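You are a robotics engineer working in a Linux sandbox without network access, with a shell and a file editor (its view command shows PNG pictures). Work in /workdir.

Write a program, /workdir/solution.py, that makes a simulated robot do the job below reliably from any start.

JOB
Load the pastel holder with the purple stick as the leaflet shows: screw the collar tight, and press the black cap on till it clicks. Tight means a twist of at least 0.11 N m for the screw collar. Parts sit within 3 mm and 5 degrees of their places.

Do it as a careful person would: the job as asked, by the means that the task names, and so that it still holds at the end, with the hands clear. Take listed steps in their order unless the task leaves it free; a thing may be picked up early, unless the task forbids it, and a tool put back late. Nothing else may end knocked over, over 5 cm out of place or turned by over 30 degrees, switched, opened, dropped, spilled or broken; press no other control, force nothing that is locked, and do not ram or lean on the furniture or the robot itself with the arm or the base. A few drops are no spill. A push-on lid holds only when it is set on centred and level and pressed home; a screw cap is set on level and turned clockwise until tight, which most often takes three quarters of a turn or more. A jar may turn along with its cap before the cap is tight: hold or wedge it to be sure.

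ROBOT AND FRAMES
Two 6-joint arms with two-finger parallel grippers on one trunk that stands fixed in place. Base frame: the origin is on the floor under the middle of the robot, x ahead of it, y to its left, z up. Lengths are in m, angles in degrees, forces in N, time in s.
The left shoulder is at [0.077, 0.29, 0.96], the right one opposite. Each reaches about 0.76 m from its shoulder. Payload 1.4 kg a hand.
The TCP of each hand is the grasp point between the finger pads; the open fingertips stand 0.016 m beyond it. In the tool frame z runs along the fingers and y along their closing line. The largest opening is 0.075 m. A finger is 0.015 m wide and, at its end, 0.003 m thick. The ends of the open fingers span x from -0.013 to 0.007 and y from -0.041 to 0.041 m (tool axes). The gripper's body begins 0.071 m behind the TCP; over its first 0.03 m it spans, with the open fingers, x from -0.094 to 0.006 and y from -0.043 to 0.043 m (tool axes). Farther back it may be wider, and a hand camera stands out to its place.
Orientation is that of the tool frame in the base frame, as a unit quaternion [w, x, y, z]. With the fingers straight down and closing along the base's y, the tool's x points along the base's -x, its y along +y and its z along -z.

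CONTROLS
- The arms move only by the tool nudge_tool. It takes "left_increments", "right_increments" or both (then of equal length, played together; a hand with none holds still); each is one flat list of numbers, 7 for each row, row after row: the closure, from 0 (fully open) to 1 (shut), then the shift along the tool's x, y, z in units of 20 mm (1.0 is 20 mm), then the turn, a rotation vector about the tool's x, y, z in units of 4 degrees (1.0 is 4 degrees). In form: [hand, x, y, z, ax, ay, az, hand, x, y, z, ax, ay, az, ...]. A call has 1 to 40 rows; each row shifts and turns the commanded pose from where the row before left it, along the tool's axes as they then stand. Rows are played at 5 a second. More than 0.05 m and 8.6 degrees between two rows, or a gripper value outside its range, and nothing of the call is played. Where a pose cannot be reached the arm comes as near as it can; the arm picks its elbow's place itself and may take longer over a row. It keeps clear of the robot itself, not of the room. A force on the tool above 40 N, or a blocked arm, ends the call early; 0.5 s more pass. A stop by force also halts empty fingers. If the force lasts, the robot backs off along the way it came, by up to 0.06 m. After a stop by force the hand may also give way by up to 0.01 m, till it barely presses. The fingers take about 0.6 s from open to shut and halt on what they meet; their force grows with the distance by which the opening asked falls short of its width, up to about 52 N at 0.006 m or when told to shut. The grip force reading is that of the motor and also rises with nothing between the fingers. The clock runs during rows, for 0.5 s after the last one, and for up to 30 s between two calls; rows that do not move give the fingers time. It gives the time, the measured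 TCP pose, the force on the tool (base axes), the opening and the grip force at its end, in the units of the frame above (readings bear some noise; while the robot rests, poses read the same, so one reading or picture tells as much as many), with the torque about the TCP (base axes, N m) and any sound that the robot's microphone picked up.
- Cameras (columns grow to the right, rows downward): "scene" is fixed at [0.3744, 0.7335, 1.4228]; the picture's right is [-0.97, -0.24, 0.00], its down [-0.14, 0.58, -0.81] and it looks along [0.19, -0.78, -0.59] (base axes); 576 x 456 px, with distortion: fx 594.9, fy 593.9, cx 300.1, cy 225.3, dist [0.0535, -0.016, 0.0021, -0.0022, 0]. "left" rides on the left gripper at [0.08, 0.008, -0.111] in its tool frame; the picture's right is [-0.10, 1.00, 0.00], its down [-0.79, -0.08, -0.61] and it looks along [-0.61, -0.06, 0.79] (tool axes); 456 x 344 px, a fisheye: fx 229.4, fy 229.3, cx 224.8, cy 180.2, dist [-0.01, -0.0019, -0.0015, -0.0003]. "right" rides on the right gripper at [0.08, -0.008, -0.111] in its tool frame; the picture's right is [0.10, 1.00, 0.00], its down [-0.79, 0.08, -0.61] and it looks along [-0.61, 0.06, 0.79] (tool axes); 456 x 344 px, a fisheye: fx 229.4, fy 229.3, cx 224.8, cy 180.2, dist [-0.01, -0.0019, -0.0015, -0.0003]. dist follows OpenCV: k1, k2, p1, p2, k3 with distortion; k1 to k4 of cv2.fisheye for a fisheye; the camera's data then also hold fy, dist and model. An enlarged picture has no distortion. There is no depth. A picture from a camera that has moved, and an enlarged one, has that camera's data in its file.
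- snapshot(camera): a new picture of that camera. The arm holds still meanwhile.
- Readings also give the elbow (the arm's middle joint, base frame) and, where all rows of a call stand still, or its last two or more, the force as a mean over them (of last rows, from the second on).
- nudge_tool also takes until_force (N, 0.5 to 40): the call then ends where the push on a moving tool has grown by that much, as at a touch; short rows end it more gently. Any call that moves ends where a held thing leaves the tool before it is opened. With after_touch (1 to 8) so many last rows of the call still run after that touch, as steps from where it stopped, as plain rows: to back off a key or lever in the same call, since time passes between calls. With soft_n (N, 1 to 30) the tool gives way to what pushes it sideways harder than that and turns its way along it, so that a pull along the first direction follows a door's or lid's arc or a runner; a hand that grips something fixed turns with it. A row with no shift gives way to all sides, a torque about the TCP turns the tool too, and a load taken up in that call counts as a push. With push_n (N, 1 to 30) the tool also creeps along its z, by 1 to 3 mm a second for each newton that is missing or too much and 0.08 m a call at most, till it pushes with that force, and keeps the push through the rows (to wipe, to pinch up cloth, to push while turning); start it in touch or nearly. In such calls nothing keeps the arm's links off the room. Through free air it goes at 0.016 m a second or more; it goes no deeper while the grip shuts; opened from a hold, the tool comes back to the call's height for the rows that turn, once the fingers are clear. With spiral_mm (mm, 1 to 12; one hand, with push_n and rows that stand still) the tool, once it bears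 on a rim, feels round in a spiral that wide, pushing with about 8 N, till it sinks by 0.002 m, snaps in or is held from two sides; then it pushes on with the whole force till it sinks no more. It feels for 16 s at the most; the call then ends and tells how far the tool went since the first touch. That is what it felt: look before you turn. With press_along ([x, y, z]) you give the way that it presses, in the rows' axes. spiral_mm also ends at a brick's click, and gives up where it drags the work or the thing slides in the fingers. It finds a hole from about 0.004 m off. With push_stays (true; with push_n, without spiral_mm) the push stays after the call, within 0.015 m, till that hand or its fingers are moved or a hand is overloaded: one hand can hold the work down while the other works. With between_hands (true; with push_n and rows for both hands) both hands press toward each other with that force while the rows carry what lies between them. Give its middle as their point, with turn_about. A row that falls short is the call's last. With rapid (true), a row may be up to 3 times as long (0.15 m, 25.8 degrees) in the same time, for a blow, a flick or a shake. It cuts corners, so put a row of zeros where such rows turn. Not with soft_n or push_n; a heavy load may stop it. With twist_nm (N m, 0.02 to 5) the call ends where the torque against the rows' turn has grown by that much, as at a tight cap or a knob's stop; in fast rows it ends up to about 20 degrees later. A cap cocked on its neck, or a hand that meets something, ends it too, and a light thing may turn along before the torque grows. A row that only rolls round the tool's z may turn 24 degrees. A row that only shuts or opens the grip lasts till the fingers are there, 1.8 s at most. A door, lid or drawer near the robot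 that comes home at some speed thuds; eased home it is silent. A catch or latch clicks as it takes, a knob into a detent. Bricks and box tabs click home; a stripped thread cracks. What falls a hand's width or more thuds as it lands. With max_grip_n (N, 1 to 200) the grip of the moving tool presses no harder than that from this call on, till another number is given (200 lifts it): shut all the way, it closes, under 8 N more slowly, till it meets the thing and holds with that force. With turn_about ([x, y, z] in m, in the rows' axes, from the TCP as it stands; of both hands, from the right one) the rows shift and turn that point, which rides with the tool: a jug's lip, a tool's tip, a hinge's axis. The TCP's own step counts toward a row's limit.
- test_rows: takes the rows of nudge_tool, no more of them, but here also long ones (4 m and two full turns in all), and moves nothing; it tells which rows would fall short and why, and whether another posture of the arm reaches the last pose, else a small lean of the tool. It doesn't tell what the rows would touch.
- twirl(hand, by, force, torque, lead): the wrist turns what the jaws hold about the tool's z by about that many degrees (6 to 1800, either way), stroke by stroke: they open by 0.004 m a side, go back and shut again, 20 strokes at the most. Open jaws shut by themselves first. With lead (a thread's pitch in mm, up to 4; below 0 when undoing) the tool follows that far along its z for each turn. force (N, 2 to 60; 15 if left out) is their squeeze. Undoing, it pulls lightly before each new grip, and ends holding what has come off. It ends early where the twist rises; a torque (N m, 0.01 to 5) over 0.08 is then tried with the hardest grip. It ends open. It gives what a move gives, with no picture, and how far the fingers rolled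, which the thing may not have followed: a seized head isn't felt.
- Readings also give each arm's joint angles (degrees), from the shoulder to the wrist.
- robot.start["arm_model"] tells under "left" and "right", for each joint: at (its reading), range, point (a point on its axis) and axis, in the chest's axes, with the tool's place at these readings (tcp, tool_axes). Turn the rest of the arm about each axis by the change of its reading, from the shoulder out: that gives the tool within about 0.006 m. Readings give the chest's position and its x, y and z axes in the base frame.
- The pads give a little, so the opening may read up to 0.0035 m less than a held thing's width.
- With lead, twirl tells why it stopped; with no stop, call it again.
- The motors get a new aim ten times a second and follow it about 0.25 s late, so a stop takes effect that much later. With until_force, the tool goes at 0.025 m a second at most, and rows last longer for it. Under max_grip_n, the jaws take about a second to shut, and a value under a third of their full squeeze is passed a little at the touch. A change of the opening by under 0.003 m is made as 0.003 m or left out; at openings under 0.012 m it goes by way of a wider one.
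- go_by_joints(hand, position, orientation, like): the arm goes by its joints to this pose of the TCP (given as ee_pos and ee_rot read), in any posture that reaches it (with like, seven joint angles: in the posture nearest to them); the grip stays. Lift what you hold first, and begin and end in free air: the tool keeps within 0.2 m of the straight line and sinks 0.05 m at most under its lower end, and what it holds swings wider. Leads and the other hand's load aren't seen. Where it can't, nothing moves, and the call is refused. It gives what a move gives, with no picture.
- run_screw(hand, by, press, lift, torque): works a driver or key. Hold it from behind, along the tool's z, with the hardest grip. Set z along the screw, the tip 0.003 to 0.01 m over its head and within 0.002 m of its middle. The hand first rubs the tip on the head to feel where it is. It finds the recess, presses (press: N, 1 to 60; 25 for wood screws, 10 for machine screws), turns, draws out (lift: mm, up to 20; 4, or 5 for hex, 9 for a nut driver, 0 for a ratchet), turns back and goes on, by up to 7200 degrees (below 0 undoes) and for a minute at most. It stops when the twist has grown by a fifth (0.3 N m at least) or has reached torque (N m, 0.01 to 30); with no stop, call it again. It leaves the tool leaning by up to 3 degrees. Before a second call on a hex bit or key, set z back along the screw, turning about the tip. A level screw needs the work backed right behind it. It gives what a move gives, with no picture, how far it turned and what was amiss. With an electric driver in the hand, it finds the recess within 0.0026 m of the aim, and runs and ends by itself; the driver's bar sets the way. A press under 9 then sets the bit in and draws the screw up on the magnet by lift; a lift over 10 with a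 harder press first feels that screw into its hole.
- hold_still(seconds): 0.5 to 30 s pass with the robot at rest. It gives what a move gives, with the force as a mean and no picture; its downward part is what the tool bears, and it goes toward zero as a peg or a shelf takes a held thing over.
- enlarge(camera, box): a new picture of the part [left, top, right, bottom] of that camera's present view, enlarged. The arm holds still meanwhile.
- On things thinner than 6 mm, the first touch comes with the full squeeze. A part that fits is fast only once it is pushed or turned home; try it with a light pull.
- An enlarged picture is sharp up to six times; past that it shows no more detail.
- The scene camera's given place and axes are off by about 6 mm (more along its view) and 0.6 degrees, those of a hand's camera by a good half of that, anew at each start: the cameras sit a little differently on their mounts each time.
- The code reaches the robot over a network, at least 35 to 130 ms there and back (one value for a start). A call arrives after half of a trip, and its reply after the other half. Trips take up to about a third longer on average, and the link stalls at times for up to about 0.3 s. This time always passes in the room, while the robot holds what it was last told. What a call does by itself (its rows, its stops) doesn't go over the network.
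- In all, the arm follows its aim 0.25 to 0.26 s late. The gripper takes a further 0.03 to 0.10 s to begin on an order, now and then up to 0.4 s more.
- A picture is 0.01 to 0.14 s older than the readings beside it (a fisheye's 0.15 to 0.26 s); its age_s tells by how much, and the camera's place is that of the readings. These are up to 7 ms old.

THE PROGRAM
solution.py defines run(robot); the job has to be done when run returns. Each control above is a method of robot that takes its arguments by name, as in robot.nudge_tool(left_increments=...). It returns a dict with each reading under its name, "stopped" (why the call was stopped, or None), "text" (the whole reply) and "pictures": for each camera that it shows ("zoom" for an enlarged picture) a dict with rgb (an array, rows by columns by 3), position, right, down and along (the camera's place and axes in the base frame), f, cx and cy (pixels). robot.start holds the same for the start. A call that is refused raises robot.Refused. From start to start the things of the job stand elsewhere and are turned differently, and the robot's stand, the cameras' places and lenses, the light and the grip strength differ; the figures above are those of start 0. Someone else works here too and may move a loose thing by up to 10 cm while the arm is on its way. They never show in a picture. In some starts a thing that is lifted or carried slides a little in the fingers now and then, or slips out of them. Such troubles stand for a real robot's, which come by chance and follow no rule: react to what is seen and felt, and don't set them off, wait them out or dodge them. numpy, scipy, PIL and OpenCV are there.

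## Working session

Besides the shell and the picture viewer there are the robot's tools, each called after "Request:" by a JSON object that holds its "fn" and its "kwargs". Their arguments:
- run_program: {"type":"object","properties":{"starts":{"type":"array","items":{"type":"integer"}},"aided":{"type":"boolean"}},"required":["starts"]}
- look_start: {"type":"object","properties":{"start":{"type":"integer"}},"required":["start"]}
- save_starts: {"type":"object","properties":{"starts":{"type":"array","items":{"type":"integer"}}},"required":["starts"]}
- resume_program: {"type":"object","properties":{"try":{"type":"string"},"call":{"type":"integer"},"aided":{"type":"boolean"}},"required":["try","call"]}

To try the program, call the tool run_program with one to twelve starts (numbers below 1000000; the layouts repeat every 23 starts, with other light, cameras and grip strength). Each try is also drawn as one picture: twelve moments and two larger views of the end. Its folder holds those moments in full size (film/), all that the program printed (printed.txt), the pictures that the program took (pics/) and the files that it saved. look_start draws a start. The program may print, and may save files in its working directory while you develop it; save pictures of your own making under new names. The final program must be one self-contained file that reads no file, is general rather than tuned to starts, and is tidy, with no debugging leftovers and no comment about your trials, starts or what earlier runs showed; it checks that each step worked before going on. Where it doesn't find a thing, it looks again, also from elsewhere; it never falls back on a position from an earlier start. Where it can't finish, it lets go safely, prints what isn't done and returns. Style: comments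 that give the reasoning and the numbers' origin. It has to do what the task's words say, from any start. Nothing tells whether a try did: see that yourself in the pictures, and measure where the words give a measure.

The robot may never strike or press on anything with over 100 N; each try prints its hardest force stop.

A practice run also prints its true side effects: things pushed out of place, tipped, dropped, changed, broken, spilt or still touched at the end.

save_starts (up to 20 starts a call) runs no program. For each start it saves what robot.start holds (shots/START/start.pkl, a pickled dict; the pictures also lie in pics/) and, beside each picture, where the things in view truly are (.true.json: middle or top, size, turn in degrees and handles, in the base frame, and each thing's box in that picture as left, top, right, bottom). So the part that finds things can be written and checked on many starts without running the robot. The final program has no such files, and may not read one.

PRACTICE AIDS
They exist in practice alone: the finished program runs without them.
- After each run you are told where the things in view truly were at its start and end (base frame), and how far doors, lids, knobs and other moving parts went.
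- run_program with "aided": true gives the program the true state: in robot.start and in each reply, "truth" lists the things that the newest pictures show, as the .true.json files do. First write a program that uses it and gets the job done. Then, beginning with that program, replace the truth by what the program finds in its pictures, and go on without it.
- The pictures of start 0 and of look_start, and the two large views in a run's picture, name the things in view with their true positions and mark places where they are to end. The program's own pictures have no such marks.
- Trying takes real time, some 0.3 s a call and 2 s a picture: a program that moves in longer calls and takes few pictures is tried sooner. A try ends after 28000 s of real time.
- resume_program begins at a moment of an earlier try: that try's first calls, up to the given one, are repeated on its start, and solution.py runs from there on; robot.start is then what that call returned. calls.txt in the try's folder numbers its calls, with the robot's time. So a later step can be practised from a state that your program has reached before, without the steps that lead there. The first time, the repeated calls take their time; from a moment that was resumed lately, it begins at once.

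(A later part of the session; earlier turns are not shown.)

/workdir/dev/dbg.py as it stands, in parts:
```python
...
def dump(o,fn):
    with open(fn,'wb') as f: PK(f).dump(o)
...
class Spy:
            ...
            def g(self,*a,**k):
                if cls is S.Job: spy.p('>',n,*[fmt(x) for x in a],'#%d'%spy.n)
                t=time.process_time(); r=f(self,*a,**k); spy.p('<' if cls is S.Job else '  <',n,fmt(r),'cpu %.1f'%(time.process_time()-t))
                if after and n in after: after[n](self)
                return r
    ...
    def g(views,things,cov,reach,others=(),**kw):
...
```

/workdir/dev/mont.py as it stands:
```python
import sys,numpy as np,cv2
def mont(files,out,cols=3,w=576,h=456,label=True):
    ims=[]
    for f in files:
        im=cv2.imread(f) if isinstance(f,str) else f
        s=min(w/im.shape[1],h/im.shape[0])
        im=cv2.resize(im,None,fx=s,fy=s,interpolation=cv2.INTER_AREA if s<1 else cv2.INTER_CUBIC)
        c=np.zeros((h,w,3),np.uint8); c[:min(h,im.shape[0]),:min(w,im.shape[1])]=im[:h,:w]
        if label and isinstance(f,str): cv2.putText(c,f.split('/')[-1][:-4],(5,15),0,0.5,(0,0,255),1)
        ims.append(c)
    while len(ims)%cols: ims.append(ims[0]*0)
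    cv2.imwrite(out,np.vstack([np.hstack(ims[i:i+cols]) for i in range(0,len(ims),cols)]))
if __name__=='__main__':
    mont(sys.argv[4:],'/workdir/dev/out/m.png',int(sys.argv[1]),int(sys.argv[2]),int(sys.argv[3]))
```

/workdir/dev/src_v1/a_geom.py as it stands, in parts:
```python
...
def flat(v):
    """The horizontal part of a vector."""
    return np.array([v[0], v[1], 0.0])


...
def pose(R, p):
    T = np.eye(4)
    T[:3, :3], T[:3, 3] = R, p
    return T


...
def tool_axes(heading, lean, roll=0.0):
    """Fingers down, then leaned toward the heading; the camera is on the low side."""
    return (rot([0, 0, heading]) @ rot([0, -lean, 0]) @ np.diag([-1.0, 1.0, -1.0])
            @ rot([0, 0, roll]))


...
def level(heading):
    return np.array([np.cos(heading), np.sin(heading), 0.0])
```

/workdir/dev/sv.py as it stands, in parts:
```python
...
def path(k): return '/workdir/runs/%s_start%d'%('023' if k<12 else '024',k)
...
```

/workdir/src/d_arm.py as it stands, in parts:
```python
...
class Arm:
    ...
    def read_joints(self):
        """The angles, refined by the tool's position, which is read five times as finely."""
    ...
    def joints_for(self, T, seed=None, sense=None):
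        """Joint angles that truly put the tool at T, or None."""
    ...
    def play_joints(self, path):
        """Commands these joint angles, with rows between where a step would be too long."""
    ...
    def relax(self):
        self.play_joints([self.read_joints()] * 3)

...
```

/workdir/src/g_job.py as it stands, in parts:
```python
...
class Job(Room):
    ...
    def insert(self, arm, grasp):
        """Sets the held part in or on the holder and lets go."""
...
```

```bash
cd /workdir; grep -v '^   #' runs/025_start15/log.txt | cut -c1-170 | tail -n +151 | grep -v "< miss" | awk '!/^        (barrel|collet)/' | cut -c1-150 | tail -n +8; grep -h "LOOSE\|< plan\|PRINT" runs/025_start3/log.txt | cut -c1-220 | head -12
```

```text
        stick[509.1 -30.3 867.8][  0.1  -0.  100. ] true [518. -50. 867.] 0
< seat_of (stick[509.1 -30.3 867.8][  0.1  -0.  100. ], 0.0682) cpu 0.2
   TRUE collet [518. -50. 851.] y-15 t0 | stick [518. -50. 867.] y63 t0 | collar [ 470. -300.  755.] y111 t0 | cap [ 395. -246.  762.] y-138 t90 | bar
< sits True cpu 0.2
   TRUE collet [518. -50. 851.] y-15 t0 | stick [518. -50. 867.] y63 t0 | collar [ 470. -300.  755.] y111 t0 | cap [ 395. -246.  762.] y-138 t90 | bar
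< fit None cpu 3.4
CHECKPOINT g_collar call 154
> fit collar #154
> track_board #154
  < board_shift T[ 0.  -0.3  0. ] z[  0.   0. 100.] x[100.   0.   0.] cpu 0.0
< track_board None cpu 0.0
> plan collar[ 459.2 -280.6  755.5][ -0.1  -0.  100. ] True #155
< plan (0.2548, right, T[-4.2  2.4  4.3] z[ 52.7 -30.4 -79.3] x[-68.7  39.7 -60.9], T[-4.2 -2.4  4.3] z[ 52.7  30.4 -79.3] x[-68.7 -39.7 -60.9], None)
> take right collar[ 459.2 -280.6  755.5][ -0.1  -0.  100. ] T[-4.2  2.4  4.3] z[ 52.7 -30.4 -79.3] x[-68.7  39.7 -60.9] #155
  < calibrate 50 cpu 0.0
> confirm right collar[ 459.2 -280.6  755.5][ -0.1  -0.  100. ] #158
  REFIT 17 collar[ 458.9 -281.8  755.5][ -0.  -0. 100.] (80.6768, 0.6890)
< confirm collar[ 458.9 -281.8  755.5][ -0.  -0. 100.] cpu 0.1
> confirm right collar[ 458.9 -281.8  755.5][ -0.  -0. 100.] #160
  REFIT 18 collar[ 459.5 -282.3  755.5][ -0.   0. 100.] (56.3369, 0.5867)
< confirm collar[ 459.5 -282.3  755.5][ -0.   0. 100.] cpu 0.1
  < sink 0.0007 cpu 0.0
< take None cpu 0.4
> insert right T[-4.2 -2.4  4.3] z[ 52.7  30.4 -79.3] x[-68.7 -39.7 -60.9] #170
  < calibrate 83 cpu 0.0
  < calibrate 64 cpu 0.0
  FIT 19 [23.9 61.1 51.9 33.1]
        collar[503.1 -36.  919.5][  1.1   0.4 100. ] true [512. -56. 906.] 2
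        stick[508.5 -31.3 868. ][-2.3 -2.6 99.9] true [517. -51. 868.] 2
  < sink -0.0028 cpu 0.0
  FIT 20 [21.5 68.1  8.   0. ]
        collar[505.8 -34.4 891.7][ 9.   4.9 99.5] true [516. -54. 880.] 2
        stick[506.8 -32.7 867.2][-2.  -3.7 99.9] true [516. -52. 868.] 3
  FIT 21 [31.1 72.6 14.4  9.5]
        collar[506.4 -33.1 899.2][ 9.9  5.4 99.4] true [515. -53. 881.] 2
        stick[509.2 -32.2 865. ][-2.2 -3.3 99.9] true [516. -51. 868.] 3
  FIT 22 [28.3 73.6 46.  17.8]
        collar[503.5 -36.4 910.7][  0.8  -0.9 100. ] true [515. -55. 894.] 4
        stick[509.1 -31.1 864.4][-5.4 -5.1 99.7] true [518. -50. 867.] 0
  < sink -0.0012 cpu 0.0
  FIT 23 [32.7 60.5  3.7  7.2]
        collar[506.2 -34.8 888.5][  0.7   0.  100. ] true [518. -54. 874.] 4
        stick[509.3 -30.3 864.4][-4.8 -4.4 99.8] true [517. -52. 868.] 4
  FIT 24 [23.6 63.4  2.6 12.1]
        collar[507.5 -32.  890.9][-7.  -6.2 99.6] true [518. -49. 875.] 4
        stick[511.5 -31.4 864.4][-4.4 -3.9 99.8] true [518. -50. 868.] 1
  < sink -0.0020 cpu 0.0
< insert None cpu 2.1
> sits collar #220
> seat_of collar #220
  FIT 25 [61.5 87.9  0.  64.9]
        collar[507.2 -30.5 864. ][ -0.8  -0.7 100. ] true [517. -50. 865.] 0
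        stick[507.3 -30.6 867.2][  1.    0.2 100. ] true [517. -50. 867.] 0
< seat_of (collar[507.2 -30.5 864. ][ -0.8  -0.7 100. ], 0.0643) cpu 0.3
   TRUE collet [517. -50. 851.] y-16 t0 | stick [517. -50. 867.] y63 t0 | collar [517. -50. 865.] y166 t0 | cap [ 395. -246.  762.] y-138 t90 | barrel
< sits True cpu 0.3
   TRUE collet [517. -50. 851.] y-16 t0 | stick [517. -50. 867.] y63 t0 | collar [517. -50. 865.] y166 t0 | cap [ 395. -246.  762.] y-138 t90 | barrel
< fit None cpu 3.6
CHECKPOINT g call 222
> fasten #222
> track_board #222
  < board_shift T[ 0.  -0.1  0. ] z[  0.   0. 100.] x[100.   0.   0.] cpu 0.0
< track_board None cpu 0.0
> screw #223
> sweep [610.9 785.4] 2.0071 #223
< sweep (right, 0.7854, 1.5708, -0.4363) cpu 0.1
  < calibrate 74 cpu 0.0
  < calibrate 80 cpu 0.0
< screw None cpu 4.7
> tighten #295
> sweep [523.6 610.9 698.1] 0.6981 #295
< sweep (left, 0.6109, -0.2618, -0.9599) cpu 0.2
< tighten 0.2800 cpu 2.2
> seat_of collar #314
  < calibrate 49 cpu 0.0
  FIT 26 [58.8 86.3  0.  85. ]
        collar[506.  -33.1 861.6][ -0.6   0.5 100. ] true [517. -50. 861.] 0
        stick[506.4 -33.3 868.6][ -0.4  -0.  100. ] true [518. -50. 867.] 0
< seat_of (collar[506.  -33.1 861.6][ -0.6   0.5 100. ], 0.0600) cpu 0.4
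   TRUE collet [517. -49. 851.] y87 t0 | stick [518. -50. 867.] y166 t0 | collar [517. -50. 861.] y-92 t0 | cap [ 396. -246.  762.] y-138 t90 | barrel
< fasten None cpu 7.4
CHECKPOINT g_cap call 318
> fit cap #318
> track_board #318
  < board_shift T[ 0.9 -0.3  0. ] z[  0.   0. 100.] x[100.  -0.   0.] cpu 0.0
< track_board None cpu 0.0
> plan cap[ 386.7 -225.6  761.6][ 67.  -74.3   0.1] True #319
< plan (0.2706, right, T[-5.1  6.1  5. ] z[ 63.7 -75.9 -13.1] x[ -8.4  10.  -99.1], T[-5.1 -6.1  5. ] z[ 63.7  75.9 -13.1] x[ -8.4 -10.  -99.1], None)
> take right cap[ 386.7 -225.6  761.6][ 67.  -74.3   0.1] T[-5.1  6.1  5. ] z[ 63.7 -75.9 -13.1] x[ -8.4  10.  -99.1] #319
  < calibrate 57 cpu 0.0
> confirm right cap[ 386.7 -225.6  761.6][ 67.  -74.3   0.1] #322
  REFIT 27 cap[ 384.9 -227.7  761.6][ 67.2 -74.1  -0.1] (44.7389, 0.5794)
< confirm cap[ 384.9 -227.7  761.6][ 67.2 -74.1  -0.1] cpu 0.1
> confirm right cap[ 384.9 -227.7  761.6][ 67.2 -74.1  -0.1] #324
  REFIT 28 cap[ 383.9 -227.9  761.6][ 67.1 -74.1  -0.1] (46.3927, 0.5879)
< confirm cap[ 383.9 -227.9  761.6][ 67.1 -74.1  -0.1] cpu 0.1
  < sink -0.0011 cpu 0.0
< take None cpu 0.4
> insert right T[-5.1 -6.1  5. ] z[ 63.7  75.9 -13.1] x[ -8.4 -10.  -99.1] #333
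  < calibrate 9 cpu 0.0
  < calibrate 111 cpu 0.0
  FIT 29 [65.8 82.6 17.1 74.6 64.8]
        cap[505.7 -29.6 921. ][-4.1 -6.7 99.7] true [517. -49. 920.] 5
        stick[506.6 -30.5 868.6][  1.1  -0.2 100. ] true [518. -50. 867.] 0
        collar[506.4 -30.4 861.4][ -0.6   1.  100. ] true [517. -50. 861.] 0
  FIT 30 [73.4 84.4  0.  75.6 62.4]
        cap[506.4 -30.3 930.1][ -1.6  -0.4 100. ] true [517. -50. 930.] 1
        stick[506.3 -30.5 868. ][  1.6  -0.1 100. ] true [518. -50. 867.] 0
        collar[506.  -30.3 860.9][ -0.8   0.9 100. ] true [517. -50. 861.] 0
  < sink -0.0011 cpu 0.0
  FIT 31 [73.2 81.4  0.   0.  63.1]
        cap[501.9 -31.6 897.6][ 3.9  2.5 99.9] true [513. -51. 896.] 4
        stick[506.1 -30.7 869. ][  0.9  -1.1 100. ] true [516. -50. 868.] 2
        collar[505.8 -30.5 861.9][ -1.2  -0.4 100. ] true [517. -50. 861.] 0
  FIT 32 [75.5 84.6  0.   0.  61.7]
        cap[505.3 -30.4 897.7][ 7.   4.1 99.7] true [517. -50. 897.] 6
        stick[506.8 -30.6 868.3][  1.6  -0.9 100. ] true [518. -50. 867.] 0
        collar[506.5 -30.4 861.2][ -0.6   0.1 100. ] true [518. -50. 861.] 0
  FIT 33 [73.2 85.  40.2  0.  62.7]
        cap[507.7 -30.3 896.8][11.3  5.9 99.2] true [518. -49. 896.] 9
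        stick[507.7 -31.5 868.3][  1.7  -0.9 100. ] true [518. -50. 867.] 0
        collar[507.3 -31.2 861.2][ -0.4   0.1 100. ] true [518. -50. 861.] 0
  FIT 34 [80.5 85.8  0.  75.4 59.7]
        cap[505.2 -32.3 921.5][  2.4   1.  100. ] true [517. -52. 921.] 2
        stick[507.1 -30.  868.2][  1.1   0.1 100. ] true [518. -50. 867.] 0
        collar[506.5 -29.9 861. ][ -0.9   0.1 100. ] true [518. -50. 861.] 0
  < sink 0.0004 cpu 0.0
  FIT 35 [71.7 78.1  0.   0.  61.5]
        cap[504.1 -31.2 897.2][  0.4   0.7 100. ] true [517. -53. 896.] 2
        stick[505.9 -28.3 869. ][  1.3  -0.2 100. ] true [518. -50. 867.] 0
        collar[505.3 -28.2 861.8][ -0.5  -0.2 100. ] true [518. -50. 861.] 0
  < sink 0.0043 cpu 0.0
  FIT 36 [77.5 82.1  0.  81.4 61.6]
        cap[506.3 -31.8 904.2][ -0.5   0.8 100. ] true [518. -52. 903.] 1
        stick[506.6 -29.5 868.9][  0.5  -0.3 100. ] true [518. -50. 867.] 0
        collar[506.2 -29.5 861.7][ -0.6   0.2 100. ] true [518. -50. 861.] 0
  FIT 37 [77.  79.6  0.  82.4 61.5]
        cap[507.6 -28.7 906.6][  0.7   1.4 100. ] true [520. -50. 905.] 2
        stick[506.  -28.7 868.9][  0.6  -0.7 100. ] true [518. -50. 867.] 0
        collar[505.6 -28.8 861.6][ -0.7   0.6 100. ] true [518. -50. 861.] 0
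  FIT 38 [79.1 79.5  0.  76.2 61.3]
        cap[507.1 -28.  905.3][  2.1   2.1 100. ] true [520. -49. 904.] 2
        stick[505.2 -28.3 868.7][ -0.9  -1.2 100. ] true [518. -50. 867.] 0
        collar[505.  -28.4 861.5][ -0.8   0.5 100. ] true [518. -50. 861.] 0
  < sink -0.0002 cpu 0.0
< insert None cpu 4.3
> sits cap #424
> seat_of cap #424
  FIT 39 [68.2 81.3  0.   0.  71.7]
        cap[507.2 -31.3 888.6][ -0.6  -0.2 100. ] true [518. -50. 888.] 0
        stick[506.6 -31.3 867.8][ -0.2   0.5 100. ] true [518. -50. 867.] 0
        collar[506.6 -31.3 860.9][  0.3  -0.1 100. ] true [518. -50. 861.] 0
< seat_of (cap[507.2 -31.3 888.6][ -0.6  -0.2 100. ], 0.0879) cpu 0.3
   TRUE collet [517. -49. 851.] y87 t0 | stick [518. -50. 867.] y164 t0 | collar [518. -50. 861.] y-93 t0 | cap [518. -50. 888.] y-116 t0 | barrel [51
< sits True cpu 0.3
   TRUE collet [517. -49. 851.] y87 t0 | stick [518. -50. 867.] y164 t0 | collar [518. -50. 861.] y-93 t0 | cap [518. -50. 888.] y-116 t0 | barrel [51
< fit None cpu 5.6
CHECKPOINT g call 426
> press_cap #426
  < calibrate 83 cpu 0.0
  < sink 0.0001 cpu 0.0
< press_cap None cpu 0.4
   TRUE collet [517. -49. 851.] y87 t0 | stick [518. -50. 867.] y164 t0 | collar [518. -50. 861.] y-93 t0 | cap [518. -50. 887.] y-116 t0 | barrel [51
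> recover #447
< recover None cpu 0.1
END
   LOOSE (stick[394.4 161.  775.5][   0.1    0.1 -100. ]) []
   LOOSE (stick[394.4 161.  775.5][   0.1    0.1 -100. ], cap[ 566.2 -130.8  761.7][-16.1 -98.7   0. ]) []
   LOOSE (stick[394.4 161.  775.5][   0.1    0.1 -100. ], cap[ 566.2 -130.8  761.7][-16.1 -98.7   0. ], collar[ 482.  -105.8  763.5][ -0.2  -0.  100. ]) []
   LOOSE (stick[394.4 161.  775.5][   0.1    0.1 -100. ], cap[ 566.2 -130.8  761.7][-16.1 -98.7   0. ], collar[ 482.  -105.8  763.5][ -0.2  -0.  100. ], collet[476.4 -42.6 759. ][  0.   0. 100.]) []
< plan (inf, left, T[ 5.7  0.  10.3] z[-70.7   0.   70.7] x[70.7  0.  70.7], T[ 5.7  0.  10.3] z[-70.7   0.   70.7] x[70.7  0.  70.7], None) cpu 2.6
< plan (inf, left, T[ 5.7  0.  10.3] z[-70.7   0.   70.7] x[70.7  0.  70.7], T[ 5.7  0.  10.3] z[-70.7   0.   70.7] x[70.7  0.  70.7], None) cpu 2.5
< plan (0.2390, right, T[-4.6 -1.7  4.3] z[ 57.2  20.8 -79.3] x[-74.6 -27.1 -60.9], T[-3.7 -3.1  4.3] z[ 46.6  39.1 -79.3] x[-60.8 -51.  -60.9], None) cpu 0.7
< plan (0.7425, right, T[1.2 6.8 8. ] z[-15.  -85.3 -50. ] x[  8.7  49.2 -86.6], T[-5.3 -4.5  8. ] z[ 66.3  55.7 -50. ] x[-38.3 -32.1 -86.6], None) cpu 0.6
< plan (0.0067, right, T[-4.6 -1.7 14.3] z[ 57.2  20.8 -79.3] x[-74.6 -27.1 -60.9], T[-3.7 -3.1 14.3] z[ 46.6  39.1 -79.3] x[-60.8 -51.  -60.9], None) cpu 0.9
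< plan (inf, left, T[ 5.7  0.  10.3] z[-70.7   0.   70.7] x[70.7  0.  70.7], T[ 5.7  0.  10.3] z[-70.7   0.   70.7] x[70.7  0.  70.7], None) cpu 3.2
PRINT no hand can take the purple stick where it is
< plan (inf, left, T[ 5.7  0.  10.3] z[-70.7   0.   70.7] x[70.7  0.  70.7], T[ 5.7  0.  10.3] z[-70.7   0.   70.7] x[70.7  0.  70.7], None) cpu 3.2
```

```bash
cd /workdir; awk '/FIT 30 /,/FIT 34 /' runs/025_start15/log.txt | grep -v "^        [bcs][aot][ril][rlc]" | cut -c1-130; python dev/mont.py 1 1120 560 runs/025_start15/fit019.jpg runs/025_start15/fit033.jpg
```

```text
  FIT 30 [73.4 84.4  0.  75.6 62.4]
        cap[506.4 -30.3 930.1][ -1.6  -0.4 100. ] true [517. -50. 930.] 1
  < miss 0.0017 cpu 0.0
   #344 t632 r [513.2 -55.7 932. ] F [ 1.8  0.1 -0.6] M [0.01, -0.05, 0.02] op 27/19  
   #345 t634 r [512.1 -55.8 929.9] F [ 0.5  0.1 -1.1] M [0.02, -0.02, -0.01] op 27/19  
  < miss 0.0031 cpu 0.0
   #346 t636 r [514.  -56.9 930. ] F [ 1.6  0.5 -0.1] M [-0.01, 0.01, 0.04] op 27/19  
   #347 t637 r [514.  -56.9 930. ] F [ 0.9  0.2 -0.7] M [0.05, -0.03, 0.01] op 27/19  
  < miss 0.0019 cpu 0.0
   #348 t639 r [514.3 -57.1 931. ] F [ 1.4  0.6 -0.5] M [0.03, -0.02, 0.02] op 27/19  
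   #349 t640 r [514.1 -57.3 930.3] F [ 0.6  0.2 -1.1] M [0.06, -0.04, 0.0] op 27/19  
  < miss 0.0021 cpu 0.0
   #350 t642 r [517.6 -54.3 936.8] F [ 1.5  0.5 -0.2] M [0.05, 0.0, 0.0] op 27/18  
   #351 t643 r [516.6 -54.4 935. ] F [-0.1  0.  -0.9] M [0.03, -0.02, 0.05] op 27/18  
  < miss 0.0014 cpu 0.0
   #352 t646 r [514.6 -54.8 914.4] F [-1.7 -0.1  1.4] M [0.01, -0.01, 0.0] op 27/18  
   #353 t648 r [514.4 -55.2 912.2] F [-1.4 -1.1  1.1] M [0.02, -0.03, 0.01] op 27/19  
   #354 t649 r [513.4 -56.  910.5] F [ 0.7  0.3 -0.9] M [0.04, -0.03, -0.03] op 27/18  
  < sink -0.0011 cpu 0.0
   #355 t650 r [509.1 -56.4 900.5] F [ 0.  -0.4  1. ] M [-0.01, 0.01, 0.02] op 27/18  
  FIT 31 [73.2 81.4  0.   0.  63.1]
        cap[501.9 -31.6 897.6][ 3.9  2.5 99.9] true [513. -51. 896.] 4
  < miss 0.0050 cpu 0.0
  < miss 0.0050 cpu 0.0
   #358 t653 r [513.1 -54.7 905.1] F [ 1.8  0.8 -0.2] M [0.05, -0.03, 0.0] op 27/18  
   #359 t654 r [511.8 -55.  902.9] F [ 0.8  0.1 -1.1] M [0.03, -0.06, 0.02] op 27/19  
  < miss 0.0026 cpu 0.0
   #360 t656 r [512.8 -55.4 903.4] F [ 2.1  0.2 -0.6] M [0.04, -0.01, 0.05] op 27/18  
   #361 t658 r [512.1 -56.2 901.6] F [ 1.2  0.2 -1.2] M [0.04, -0.02, 0.01] op 27/18  
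  < miss 0.0028 cpu 0.0
   #362 t660 r [514.3 -54.6 905. ] F [ 1.6  0.5 -0.4] M [0.02, 0.02, 0.0] op 27/18  
   #363 t661 r [513.9 -54.2 904.7] F [ 0.5  0.2 -0.4] M [0.03, 0.0, 0.02] op 27/18  
  < miss 0.0013 cpu 0.0
   #364 t663 r [514.3 -55.5 904.2] F [ 1.6  0.6 -0.8] M [0.0, -0.08, 0.04] op 27/19  
   #365 t664 r [512.8 -55.6 901.9] F [-0.2  0.  -1.1] M [0.04, -0.02, -0.01] op 27/19  
  < miss 0.0023 cpu 0.0
   #366 t666 r [514.9 -55.8 903.8] F [ 1.6  0.7 -0.3] M [0.04, -0.01, 0.0] op 27/19  
   #367 t668 r [514.2 -56.2 902.6] F [ 0.7  0.4 -1. ] M [0.03, -0.06, -0.03] op 27/19  
  < miss 0.0018 cpu 0.0
   #368 t670 r [513.5 -55.1 901.9] F [ 1.9  0.9 -1. ] M [0.04, -0.02, 0.03] op 27/19  
   #369 t671 r [513.5 -55.2 901.5] F [ 1.3  0.3 -1.1] M [0.0, -0.02, -0.01] op 27/19  
  FIT 32 [75.5 84.6  0.   0.  61.7]
        cap[505.3 -30.4 897.7][ 7.   4.1 99.7] true [517. -50. 897.] 6
  < miss 0.0031 cpu 0.0
  < miss 0.0031 cpu 0.0
   #372 t673 r [515.9 -54.1 905. ] F [ 1.4  0.6 -0.3] M [0.04, -0.01, -0.01] op 27/19  
   #373 t674 r [515.1 -54.7 903.2] F [ 0.7 -0.1 -1.2] M [0.04, -0.07, 0.02] op 27/18  
  < miss 0.0018 cpu 0.0
   #374 t676 r [515.  -53.9 903.6] F [ 2.3  0.3 -0.8] M [0.04, 0.0, 0.01] op 27/18  
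   #375 t678 r [514.9 -53.9 903.5] F [ 1.5  0.3 -0.7] M [0.0, -0.01, 0.03] op 27/18  
  < miss 0.0020 cpu 0.0
   #376 t680 r [517.1 -53.1 906.1] F [ 1.2  0.6 -0.7] M [0.03, -0.03, 0.01] op 27/18  
   #377 t681 r [515.9 -53.3 904. ] F [ 0.5  0.3 -1.1] M [0.02, -0.05, 0.02] op 27/18  
  < miss 0.0014 cpu 0.0
   #378 t683 r [514.5 -54.7 901.4] F [ 2.2  0.5 -0.7] M [0.0, -0.02, 0.04] op 27/19  
   #379 t684 r [514.1 -54.8 900.5] F [ 0.5  0.2 -0.8] M [0.04, -0.1, -0.01] op 27/18  
  < miss 0.0028 cpu 0.0
   #380 t686 r [518.4 -52.9 906.5] F [ 1.6  0.1 -0.2] M [0.02, 0.0, 0.0] op 27/18  
   #381 t688 r [517.  -53.  904.3] F [ 0.5  0.3 -0.7] M [0.04, -0.02, 0.0] op 27/18  
  < miss 0.0008 cpu 0.0
   #382 t690 r [516.3 -54.4 902.6] F [ 1.9  0.5 -0.3] M [0.05, 0.0, 0.02] op 27/19  
   #383 t691 r [515.7 -55.3 901. ] F [-0.3 -0.  -0.7] M [0.02, -0.04, -0.04] op 27/19  
  FIT 33 [73.2 85.  40.2  0.  62.7]
        cap[507.7 -30.3 896.8][11.3  5.9 99.2] true [518. -49. 896.] 9
   #386 t694 r [513.5 -58.6 924.8] F [1.8 0.5 0.6] M [-0.02, 0.07, -0.02] op 27/19  
  FIT 34 [80.5 85.8  0.  75.4 59.7]
```

View /workdir/dev/out/m.png

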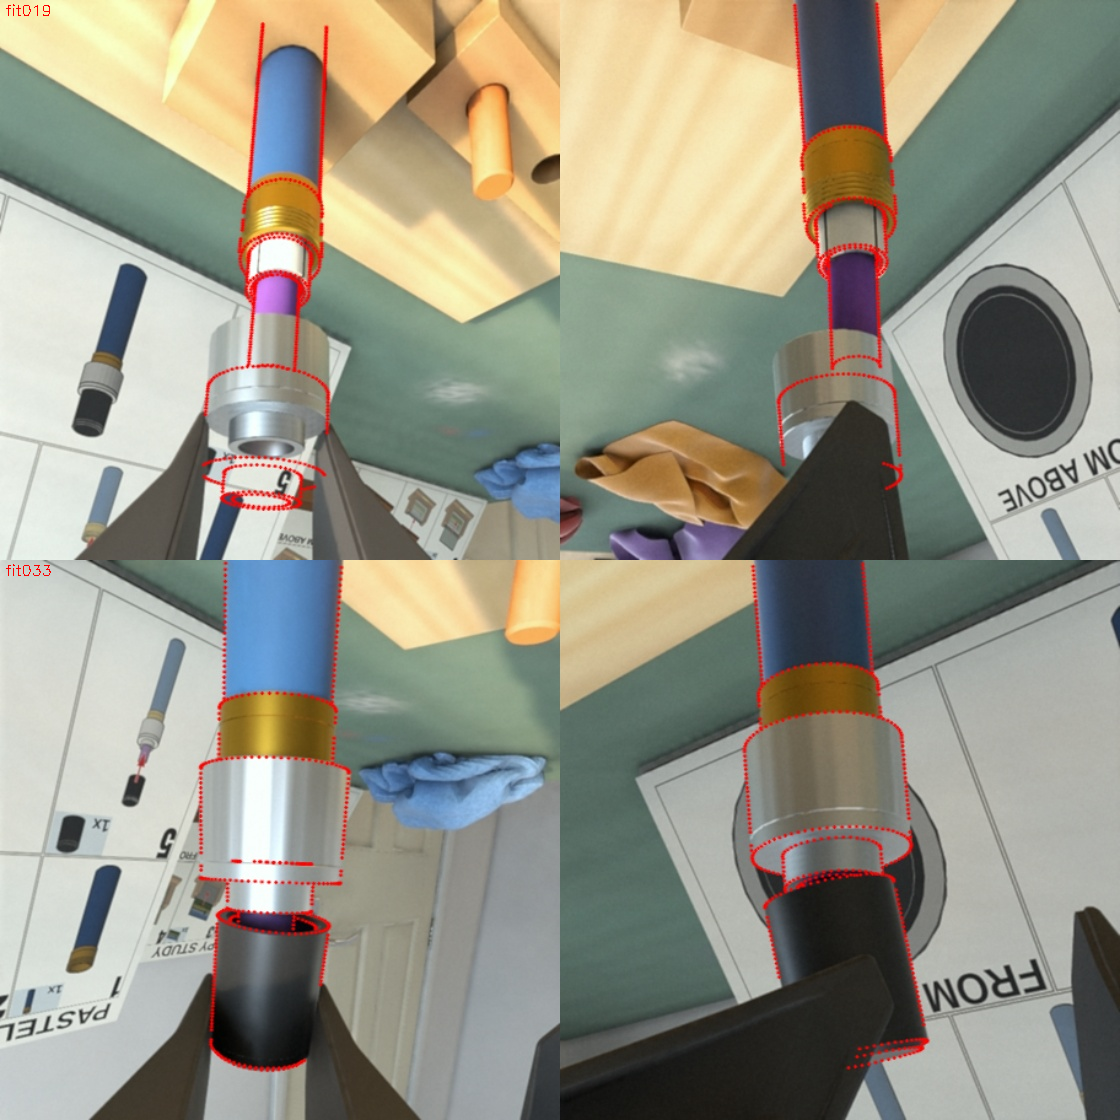

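```bash
cd /workdir; cat > solution.py <<'E'
import sys; sys.path.insert(0,'/workdir/dev')
from dbg import *
def run(robot):
    spy=Spy(robot); spy.quiet=True; g=Rig(spy); out=[]; rng=np.random.default_rng(1)
    for h in ('left','right'):
        a=g.arms[h]; s=a.side
        for r,z,hd,lean in [(.36,.93,-.3,15),(.47,.92,-.4,37),(.5,.93,-.5,82),(.55,.94,-.2,55),(.45,.93,.3,45)]:
            q0=a.joints_for(pose(tool_axes(hd*s,lean*DEG),flat(a.base)+r*level(-.25*s)+z*UP))
            a.play_joints(np.linspace(a.read_joints(),q0,10)[1:])
            for way in (np.array([1,-1,1,1,1,1]),)*1+(np.array([-1,1,-1,-1,-1,-1]),np.array([1,-1,-1,1,-1,1]),np.array([-1,1,1,-1,1,-1]),np.array([1,-1,1,1,1,1])):
                q=a.read_joints(); amp=np.array([1.5,3,3,4,4,4])*DEG
                c=q0+way*amp*.6
                a.play_joints(list(np.linspace(q,c,5)[1:])+[c]); q1=a.read_joints(); a.relax(); q2=a.read_joints()
                out.append((h,lean,q,c,q1,q2))
        a.play_joints(np.linspace(a.read_joints(),a.joints_for(pose(tool_axes(0,.2),a.base+[.22,0,.09])),10)[1:])
    pickle.dump(out,open('lag.pkl','wb'))
E
```

```text
(no output)
```

Request:
{"fn": "run_program", "kwargs": {"starts": [15,3,6,12,38,41]}}

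```text
start 15: the program ran to its end; ended at 173 s after 112 calls; force stops 0; side effects: none; picture: runs/026_start15/film.png
truly, at the start (base frame, m): collet middle [0.556, -0.129, 0.762], turned -23.0 degrees; purple pastel stick middle [0.416, 0.071, 0.775], turned 81.0 degrees; screw collar middle [0.47, -0.3, 0.755], turned 111.0 degrees; holder cap middle [0.397, -0.244, 0.762], turned -45.0 degrees; orange pastel stick middle [0.487, 0.025, 0.775], turned -90.0 degrees; teal pastel stick middle [0.487, 0.125, 0.775], turned -90.0 degrees; holder barrel middle [0.517, -0.05, 0.8], turned -90.0 degrees; loading board middle [0.487, -0.05, 0.76], turned -90.0 degrees
truly, at the end (base frame, m): collet middle [0.556, -0.129, 0.762], turned -23.0 degrees; purple pastel stick middle [0.416, 0.071, 0.775], turned 81.0 degrees; screw collar middle [0.47, -0.3, 0.755], turned 111.0 degrees; holder cap middle [0.397, -0.244, 0.762], turned -45.0 degrees; teal pastel stick middle [0.487, 0.125, 0.775], turned -90.0 degrees; holder barrel middle [0.517, -0.05, 0.8], turned -90.0 degrees; orange pastel stick middle [0.487, 0.025, 0.775], turned -90.0 degrees; yellow painting shirt middle [0.472, 0.585, 0.764], its own corners (two of the hem, then the upper outer ends) [[0.447, 0.612, 0.741], [0.434, 0.564, 0.742], [0.496, 0.494, 0.741], [0.377, 0.663, 0.743]], the middle of its top edge [0.474, 0.626, 0.741], 25% lying open; loading board middle [0.487, -0.05, 0.76], turned -90.0 degrees

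start 3: the program ran to its end; ended at 166 s after 112 calls; force stops 0; side effects: none; picture: runs/026_start3/film.png
truly, at the start (base frame, m): collet middle [0.475, -0.028, 0.762], turned -131.0 degrees; purple pastel stick middle [0.391, 0.175, 0.775], turned 81.0 degrees; screw collar middle [0.483, -0.09, 0.763], turned 124.0 degrees; holder cap middle [0.567, -0.114, 0.762], turned -97.0 degrees; orange pastel stick middle [0.487, 0.125, 0.775], turned -90.0 degrees; holder barrel middle [0.517, 0.05, 0.8], turned -90.0 degrees; loading board middle [0.487, 0.05, 0.76], turned -90.0 degrees; teal pastel stick middle [0.487, 0.225, 0.775], turned -90.0 degrees
truly, at the end (base frame, m): collet middle [0.475, -0.028, 0.762], turned -131.0 degrees; purple pastel stick middle [0.391, 0.175, 0.775], turned 81.0 degrees; screw collar middle [0.483, -0.09, 0.763], turned 124.0 degrees; holder cap middle [0.567, -0.114, 0.762], turned -97.0 degrees; teal pastel stick middle [0.487, 0.225, 0.775], turned -90.0 degrees; orange pastel stick middle [0.487, 0.125, 0.775], turned -90.0 degrees; holder barrel middle [0.517, 0.05, 0.8], turned -90.0 degrees; loading board middle [0.487, 0.05, 0.76], turned -90.0 degrees

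start 6: the program ran to its end; ended at 175 s after 112 calls; force stops 0; side effects: none; picture: runs/026_start6/film.png
truly, at the start (base frame, m): collet middle [0.448, -0.153, 0.762], turned 146.0 degrees; purple pastel stick middle [0.5, 0.043, 0.775], turned -117.0 degrees; screw collar middle [0.525, -0.157, 0.763], turned -28.0 degrees; holder cap middle [0.495, -0.27, 0.762], turned -163.0 degrees; holder barrel middle [0.567, -0.1, 0.8], turned -90.0 degrees; teal pastel stick middle [0.537, 0.075, 0.775], turned -90.0 degrees; orange pastel stick middle [0.537, -0.025, 0.775], turned -90.0 degrees; loading board middle [0.537, -0.1, 0.76], turned -90.0 degrees
truly, at the end (base frame, m): collet middle [0.448, -0.153, 0.762], turned 146.0 degrees; purple pastel stick middle [0.5, 0.043, 0.775], turned -117.0 degrees; screw collar middle [0.525, -0.157, 0.763], turned -28.0 degrees; holder cap middle [0.495, -0.27, 0.762], turned -163.0 degrees; holder barrel middle [0.567, -0.1, 0.8], turned -90.0 degrees; teal pastel stick middle [0.537, 0.075, 0.775], turned -90.0 degrees; yellow painting shirt middle [0.522, 0.535, 0.764], its own corners (two of the hem, then the upper outer ends) [[0.497, 0.562, 0.741], [0.484, 0.514, 0.742], [0.546, 0.444, 0.741], [0.427, 0.613, 0.743]], the middle of its top edge [0.524, 0.576, 0.741], 25% lying open; loading board middle [0.537, -0.1, 0.76], turned -90.0 degrees; orange pastel stick middle [0.537, -0.025, 0.775], turned -90.0 degrees

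start 12: the program ran to its end; ended at 168 s after 112 calls; force stops 0; side effects: none; picture: runs/026_start12/film.png
truly, at the start (base frame, m): collet middle [0.583, 0.004, 0.762], turned -36.0 degrees; purple pastel stick middle [0.444, 0.212, 0.775], turned 69.0 degrees; screw collar middle [0.388, -0.079, 0.763], turned 125.0 degrees; holder cap middle [0.434, 0.018, 0.762], turned -133.0 degrees; teal pastel stick middle [0.487, 0.225, 0.775], turned -90.0 degrees; orange pastel stick middle [0.487, 0.125, 0.775], turned -90.0 degrees; holder barrel middle [0.517, 0.05, 0.8], turned -90.0 degrees; loading board middle [0.487, 0.05, 0.76], turned -90.0 degrees
truly, at the end (base frame, m): collet middle [0.583, 0.004, 0.762], turned -36.0 degrees; purple pastel stick middle [0.444, 0.212, 0.775], turned 69.0 degrees; screw collar middle [0.388, -0.079, 0.763], turned 125.0 degrees; holder cap middle [0.434, 0.018, 0.762], turned -133.0 degrees; teal pastel stick middle [0.487, 0.225, 0.775], turned -90.0 degrees; orange pastel stick middle [0.487, 0.125, 0.775], turned -90.0 degrees; holder barrel middle [0.517, 0.05, 0.8], turned -90.0 degrees; loading board middle [0.487, 0.05, 0.76], turned -90.0 degrees

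start 38: the program ran to its end; ended at 168 s after 112 calls; force stops 0; side effects: none; picture: runs/026_start38/film.png
truly, at the start (base frame, m): collet middle [0.556, -0.129, 0.762], turned -23.0 degrees; purple pastel stick middle [0.416, 0.071, 0.775], turned 81.0 degrees; screw collar middle [0.47, -0.3, 0.755], turned 111.0 degrees; holder cap middle [0.397, -0.244, 0.762], turned -45.0 degrees; orange pastel stick middle [0.487, 0.025, 0.775], turned -90.0 degrees; teal pastel stick middle [0.487, 0.125, 0.775], turned -90.0 degrees; holder barrel middle [0.517, -0.05, 0.8], turned -90.0 degrees; loading board middle [0.487, -0.05, 0.76], turned -90.0 degrees
truly, at the end (base frame, m): collet middle [0.556, -0.129, 0.762], turned -23.0 degrees; purple pastel stick middle [0.416, 0.071, 0.775], turned 81.0 degrees; screw collar middle [0.47, -0.3, 0.755], turned 111.0 degrees; holder cap middle [0.397, -0.244, 0.762], turned -45.0 degrees; teal pastel stick middle [0.487, 0.125, 0.775], turned -90.0 degrees; holder barrel middle [0.517, -0.05, 0.8], turned -90.0 degrees; orange pastel stick middle [0.487, 0.025, 0.775], turned -90.0 degrees; yellow painting shirt middle [0.472, 0.585, 0.764], its own corners (two of the hem, then the upper outer ends) [[0.447, 0.612, 0.741], [0.434, 0.564, 0.742], [0.496, 0.494, 0.741], [0.377, 0.663, 0.743]], the middle of its top edge [0.474, 0.626, 0.741], 25% lying open; loading board middle [0.487, -0.05, 0.76], turned -90.0 degrees

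start 41: the program ran to its end; ended at 168 s after 112 calls; force stops 0; side effects: none; picture: runs/026_start41/film.png
truly, at the start (base frame, m): collet middle [0.466, -0.212, 0.762], turned 32.0 degrees; purple pastel stick middle [0.463, 0.063, 0.775], turned -141.0 degrees; screw collar middle [0.525, -0.223, 0.763], turned 85.0 degrees; holder cap middle [0.517, -0.087, 0.762], turned 100.0 degrees; orange pastel stick middle [0.537, 0.025, 0.775], turned -90.0 degrees; teal pastel stick middle [0.537, 0.125, 0.775], turned -90.0 degrees; holder barrel middle [0.567, -0.05, 0.8], turned -90.0 degrees; loading board middle [0.537, -0.05, 0.76], turned -90.0 degrees
truly, at the end (base frame, m): collet middle [0.466, -0.212, 0.762], turned 32.0 degrees; purple pastel stick middle [0.463, 0.063, 0.775], turned -141.0 degrees; screw collar middle [0.525, -0.223, 0.763], turned 85.0 degrees; holder cap middle [0.517, -0.087, 0.762], turned 100.0 degrees; teal pastel stick middle [0.537, 0.125, 0.775], turned -90.0 degrees; holder barrel middle [0.567, -0.05, 0.8], turned -90.0 degrees; orange pastel stick middle [0.537, 0.025, 0.775], turned -90.0 degrees; yellow painting shirt middle [0.522, 0.585, 0.764], its own corners (two of the hem, then the upper outer ends) [[0.497, 0.612, 0.741], [0.484, 0.564, 0.742], [0.546, 0.494, 0.741], [0.427, 0.663, 0.743]], the middle of its top edge [0.524, 0.626, 0.741], 25% lying open
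```

```bash
cd /workdir; ls; wc -l src/*; ls runs | tail -20
```

```text
dev
pics
runs
shots
solution.py
src
start0
  105 src/a_geom.py
  175 src/b_shapes.py
  312 src/c_vision.py
  199 src/c_vision2.py
  439 src/d_arm.py
  113 src/e_plan.py
  252 src/f_room.py
  399 src/g_job.py
 1994 total
024_start13
024_start14
024_start15
024_start16
024_start17
024_start18
024_start19
024_start20
024_start21
024_start22
025_start12
025_start15
025_start3
025_start6
026_start12
026_start15
026_start3
026_start38
026_start41
026_start6
```

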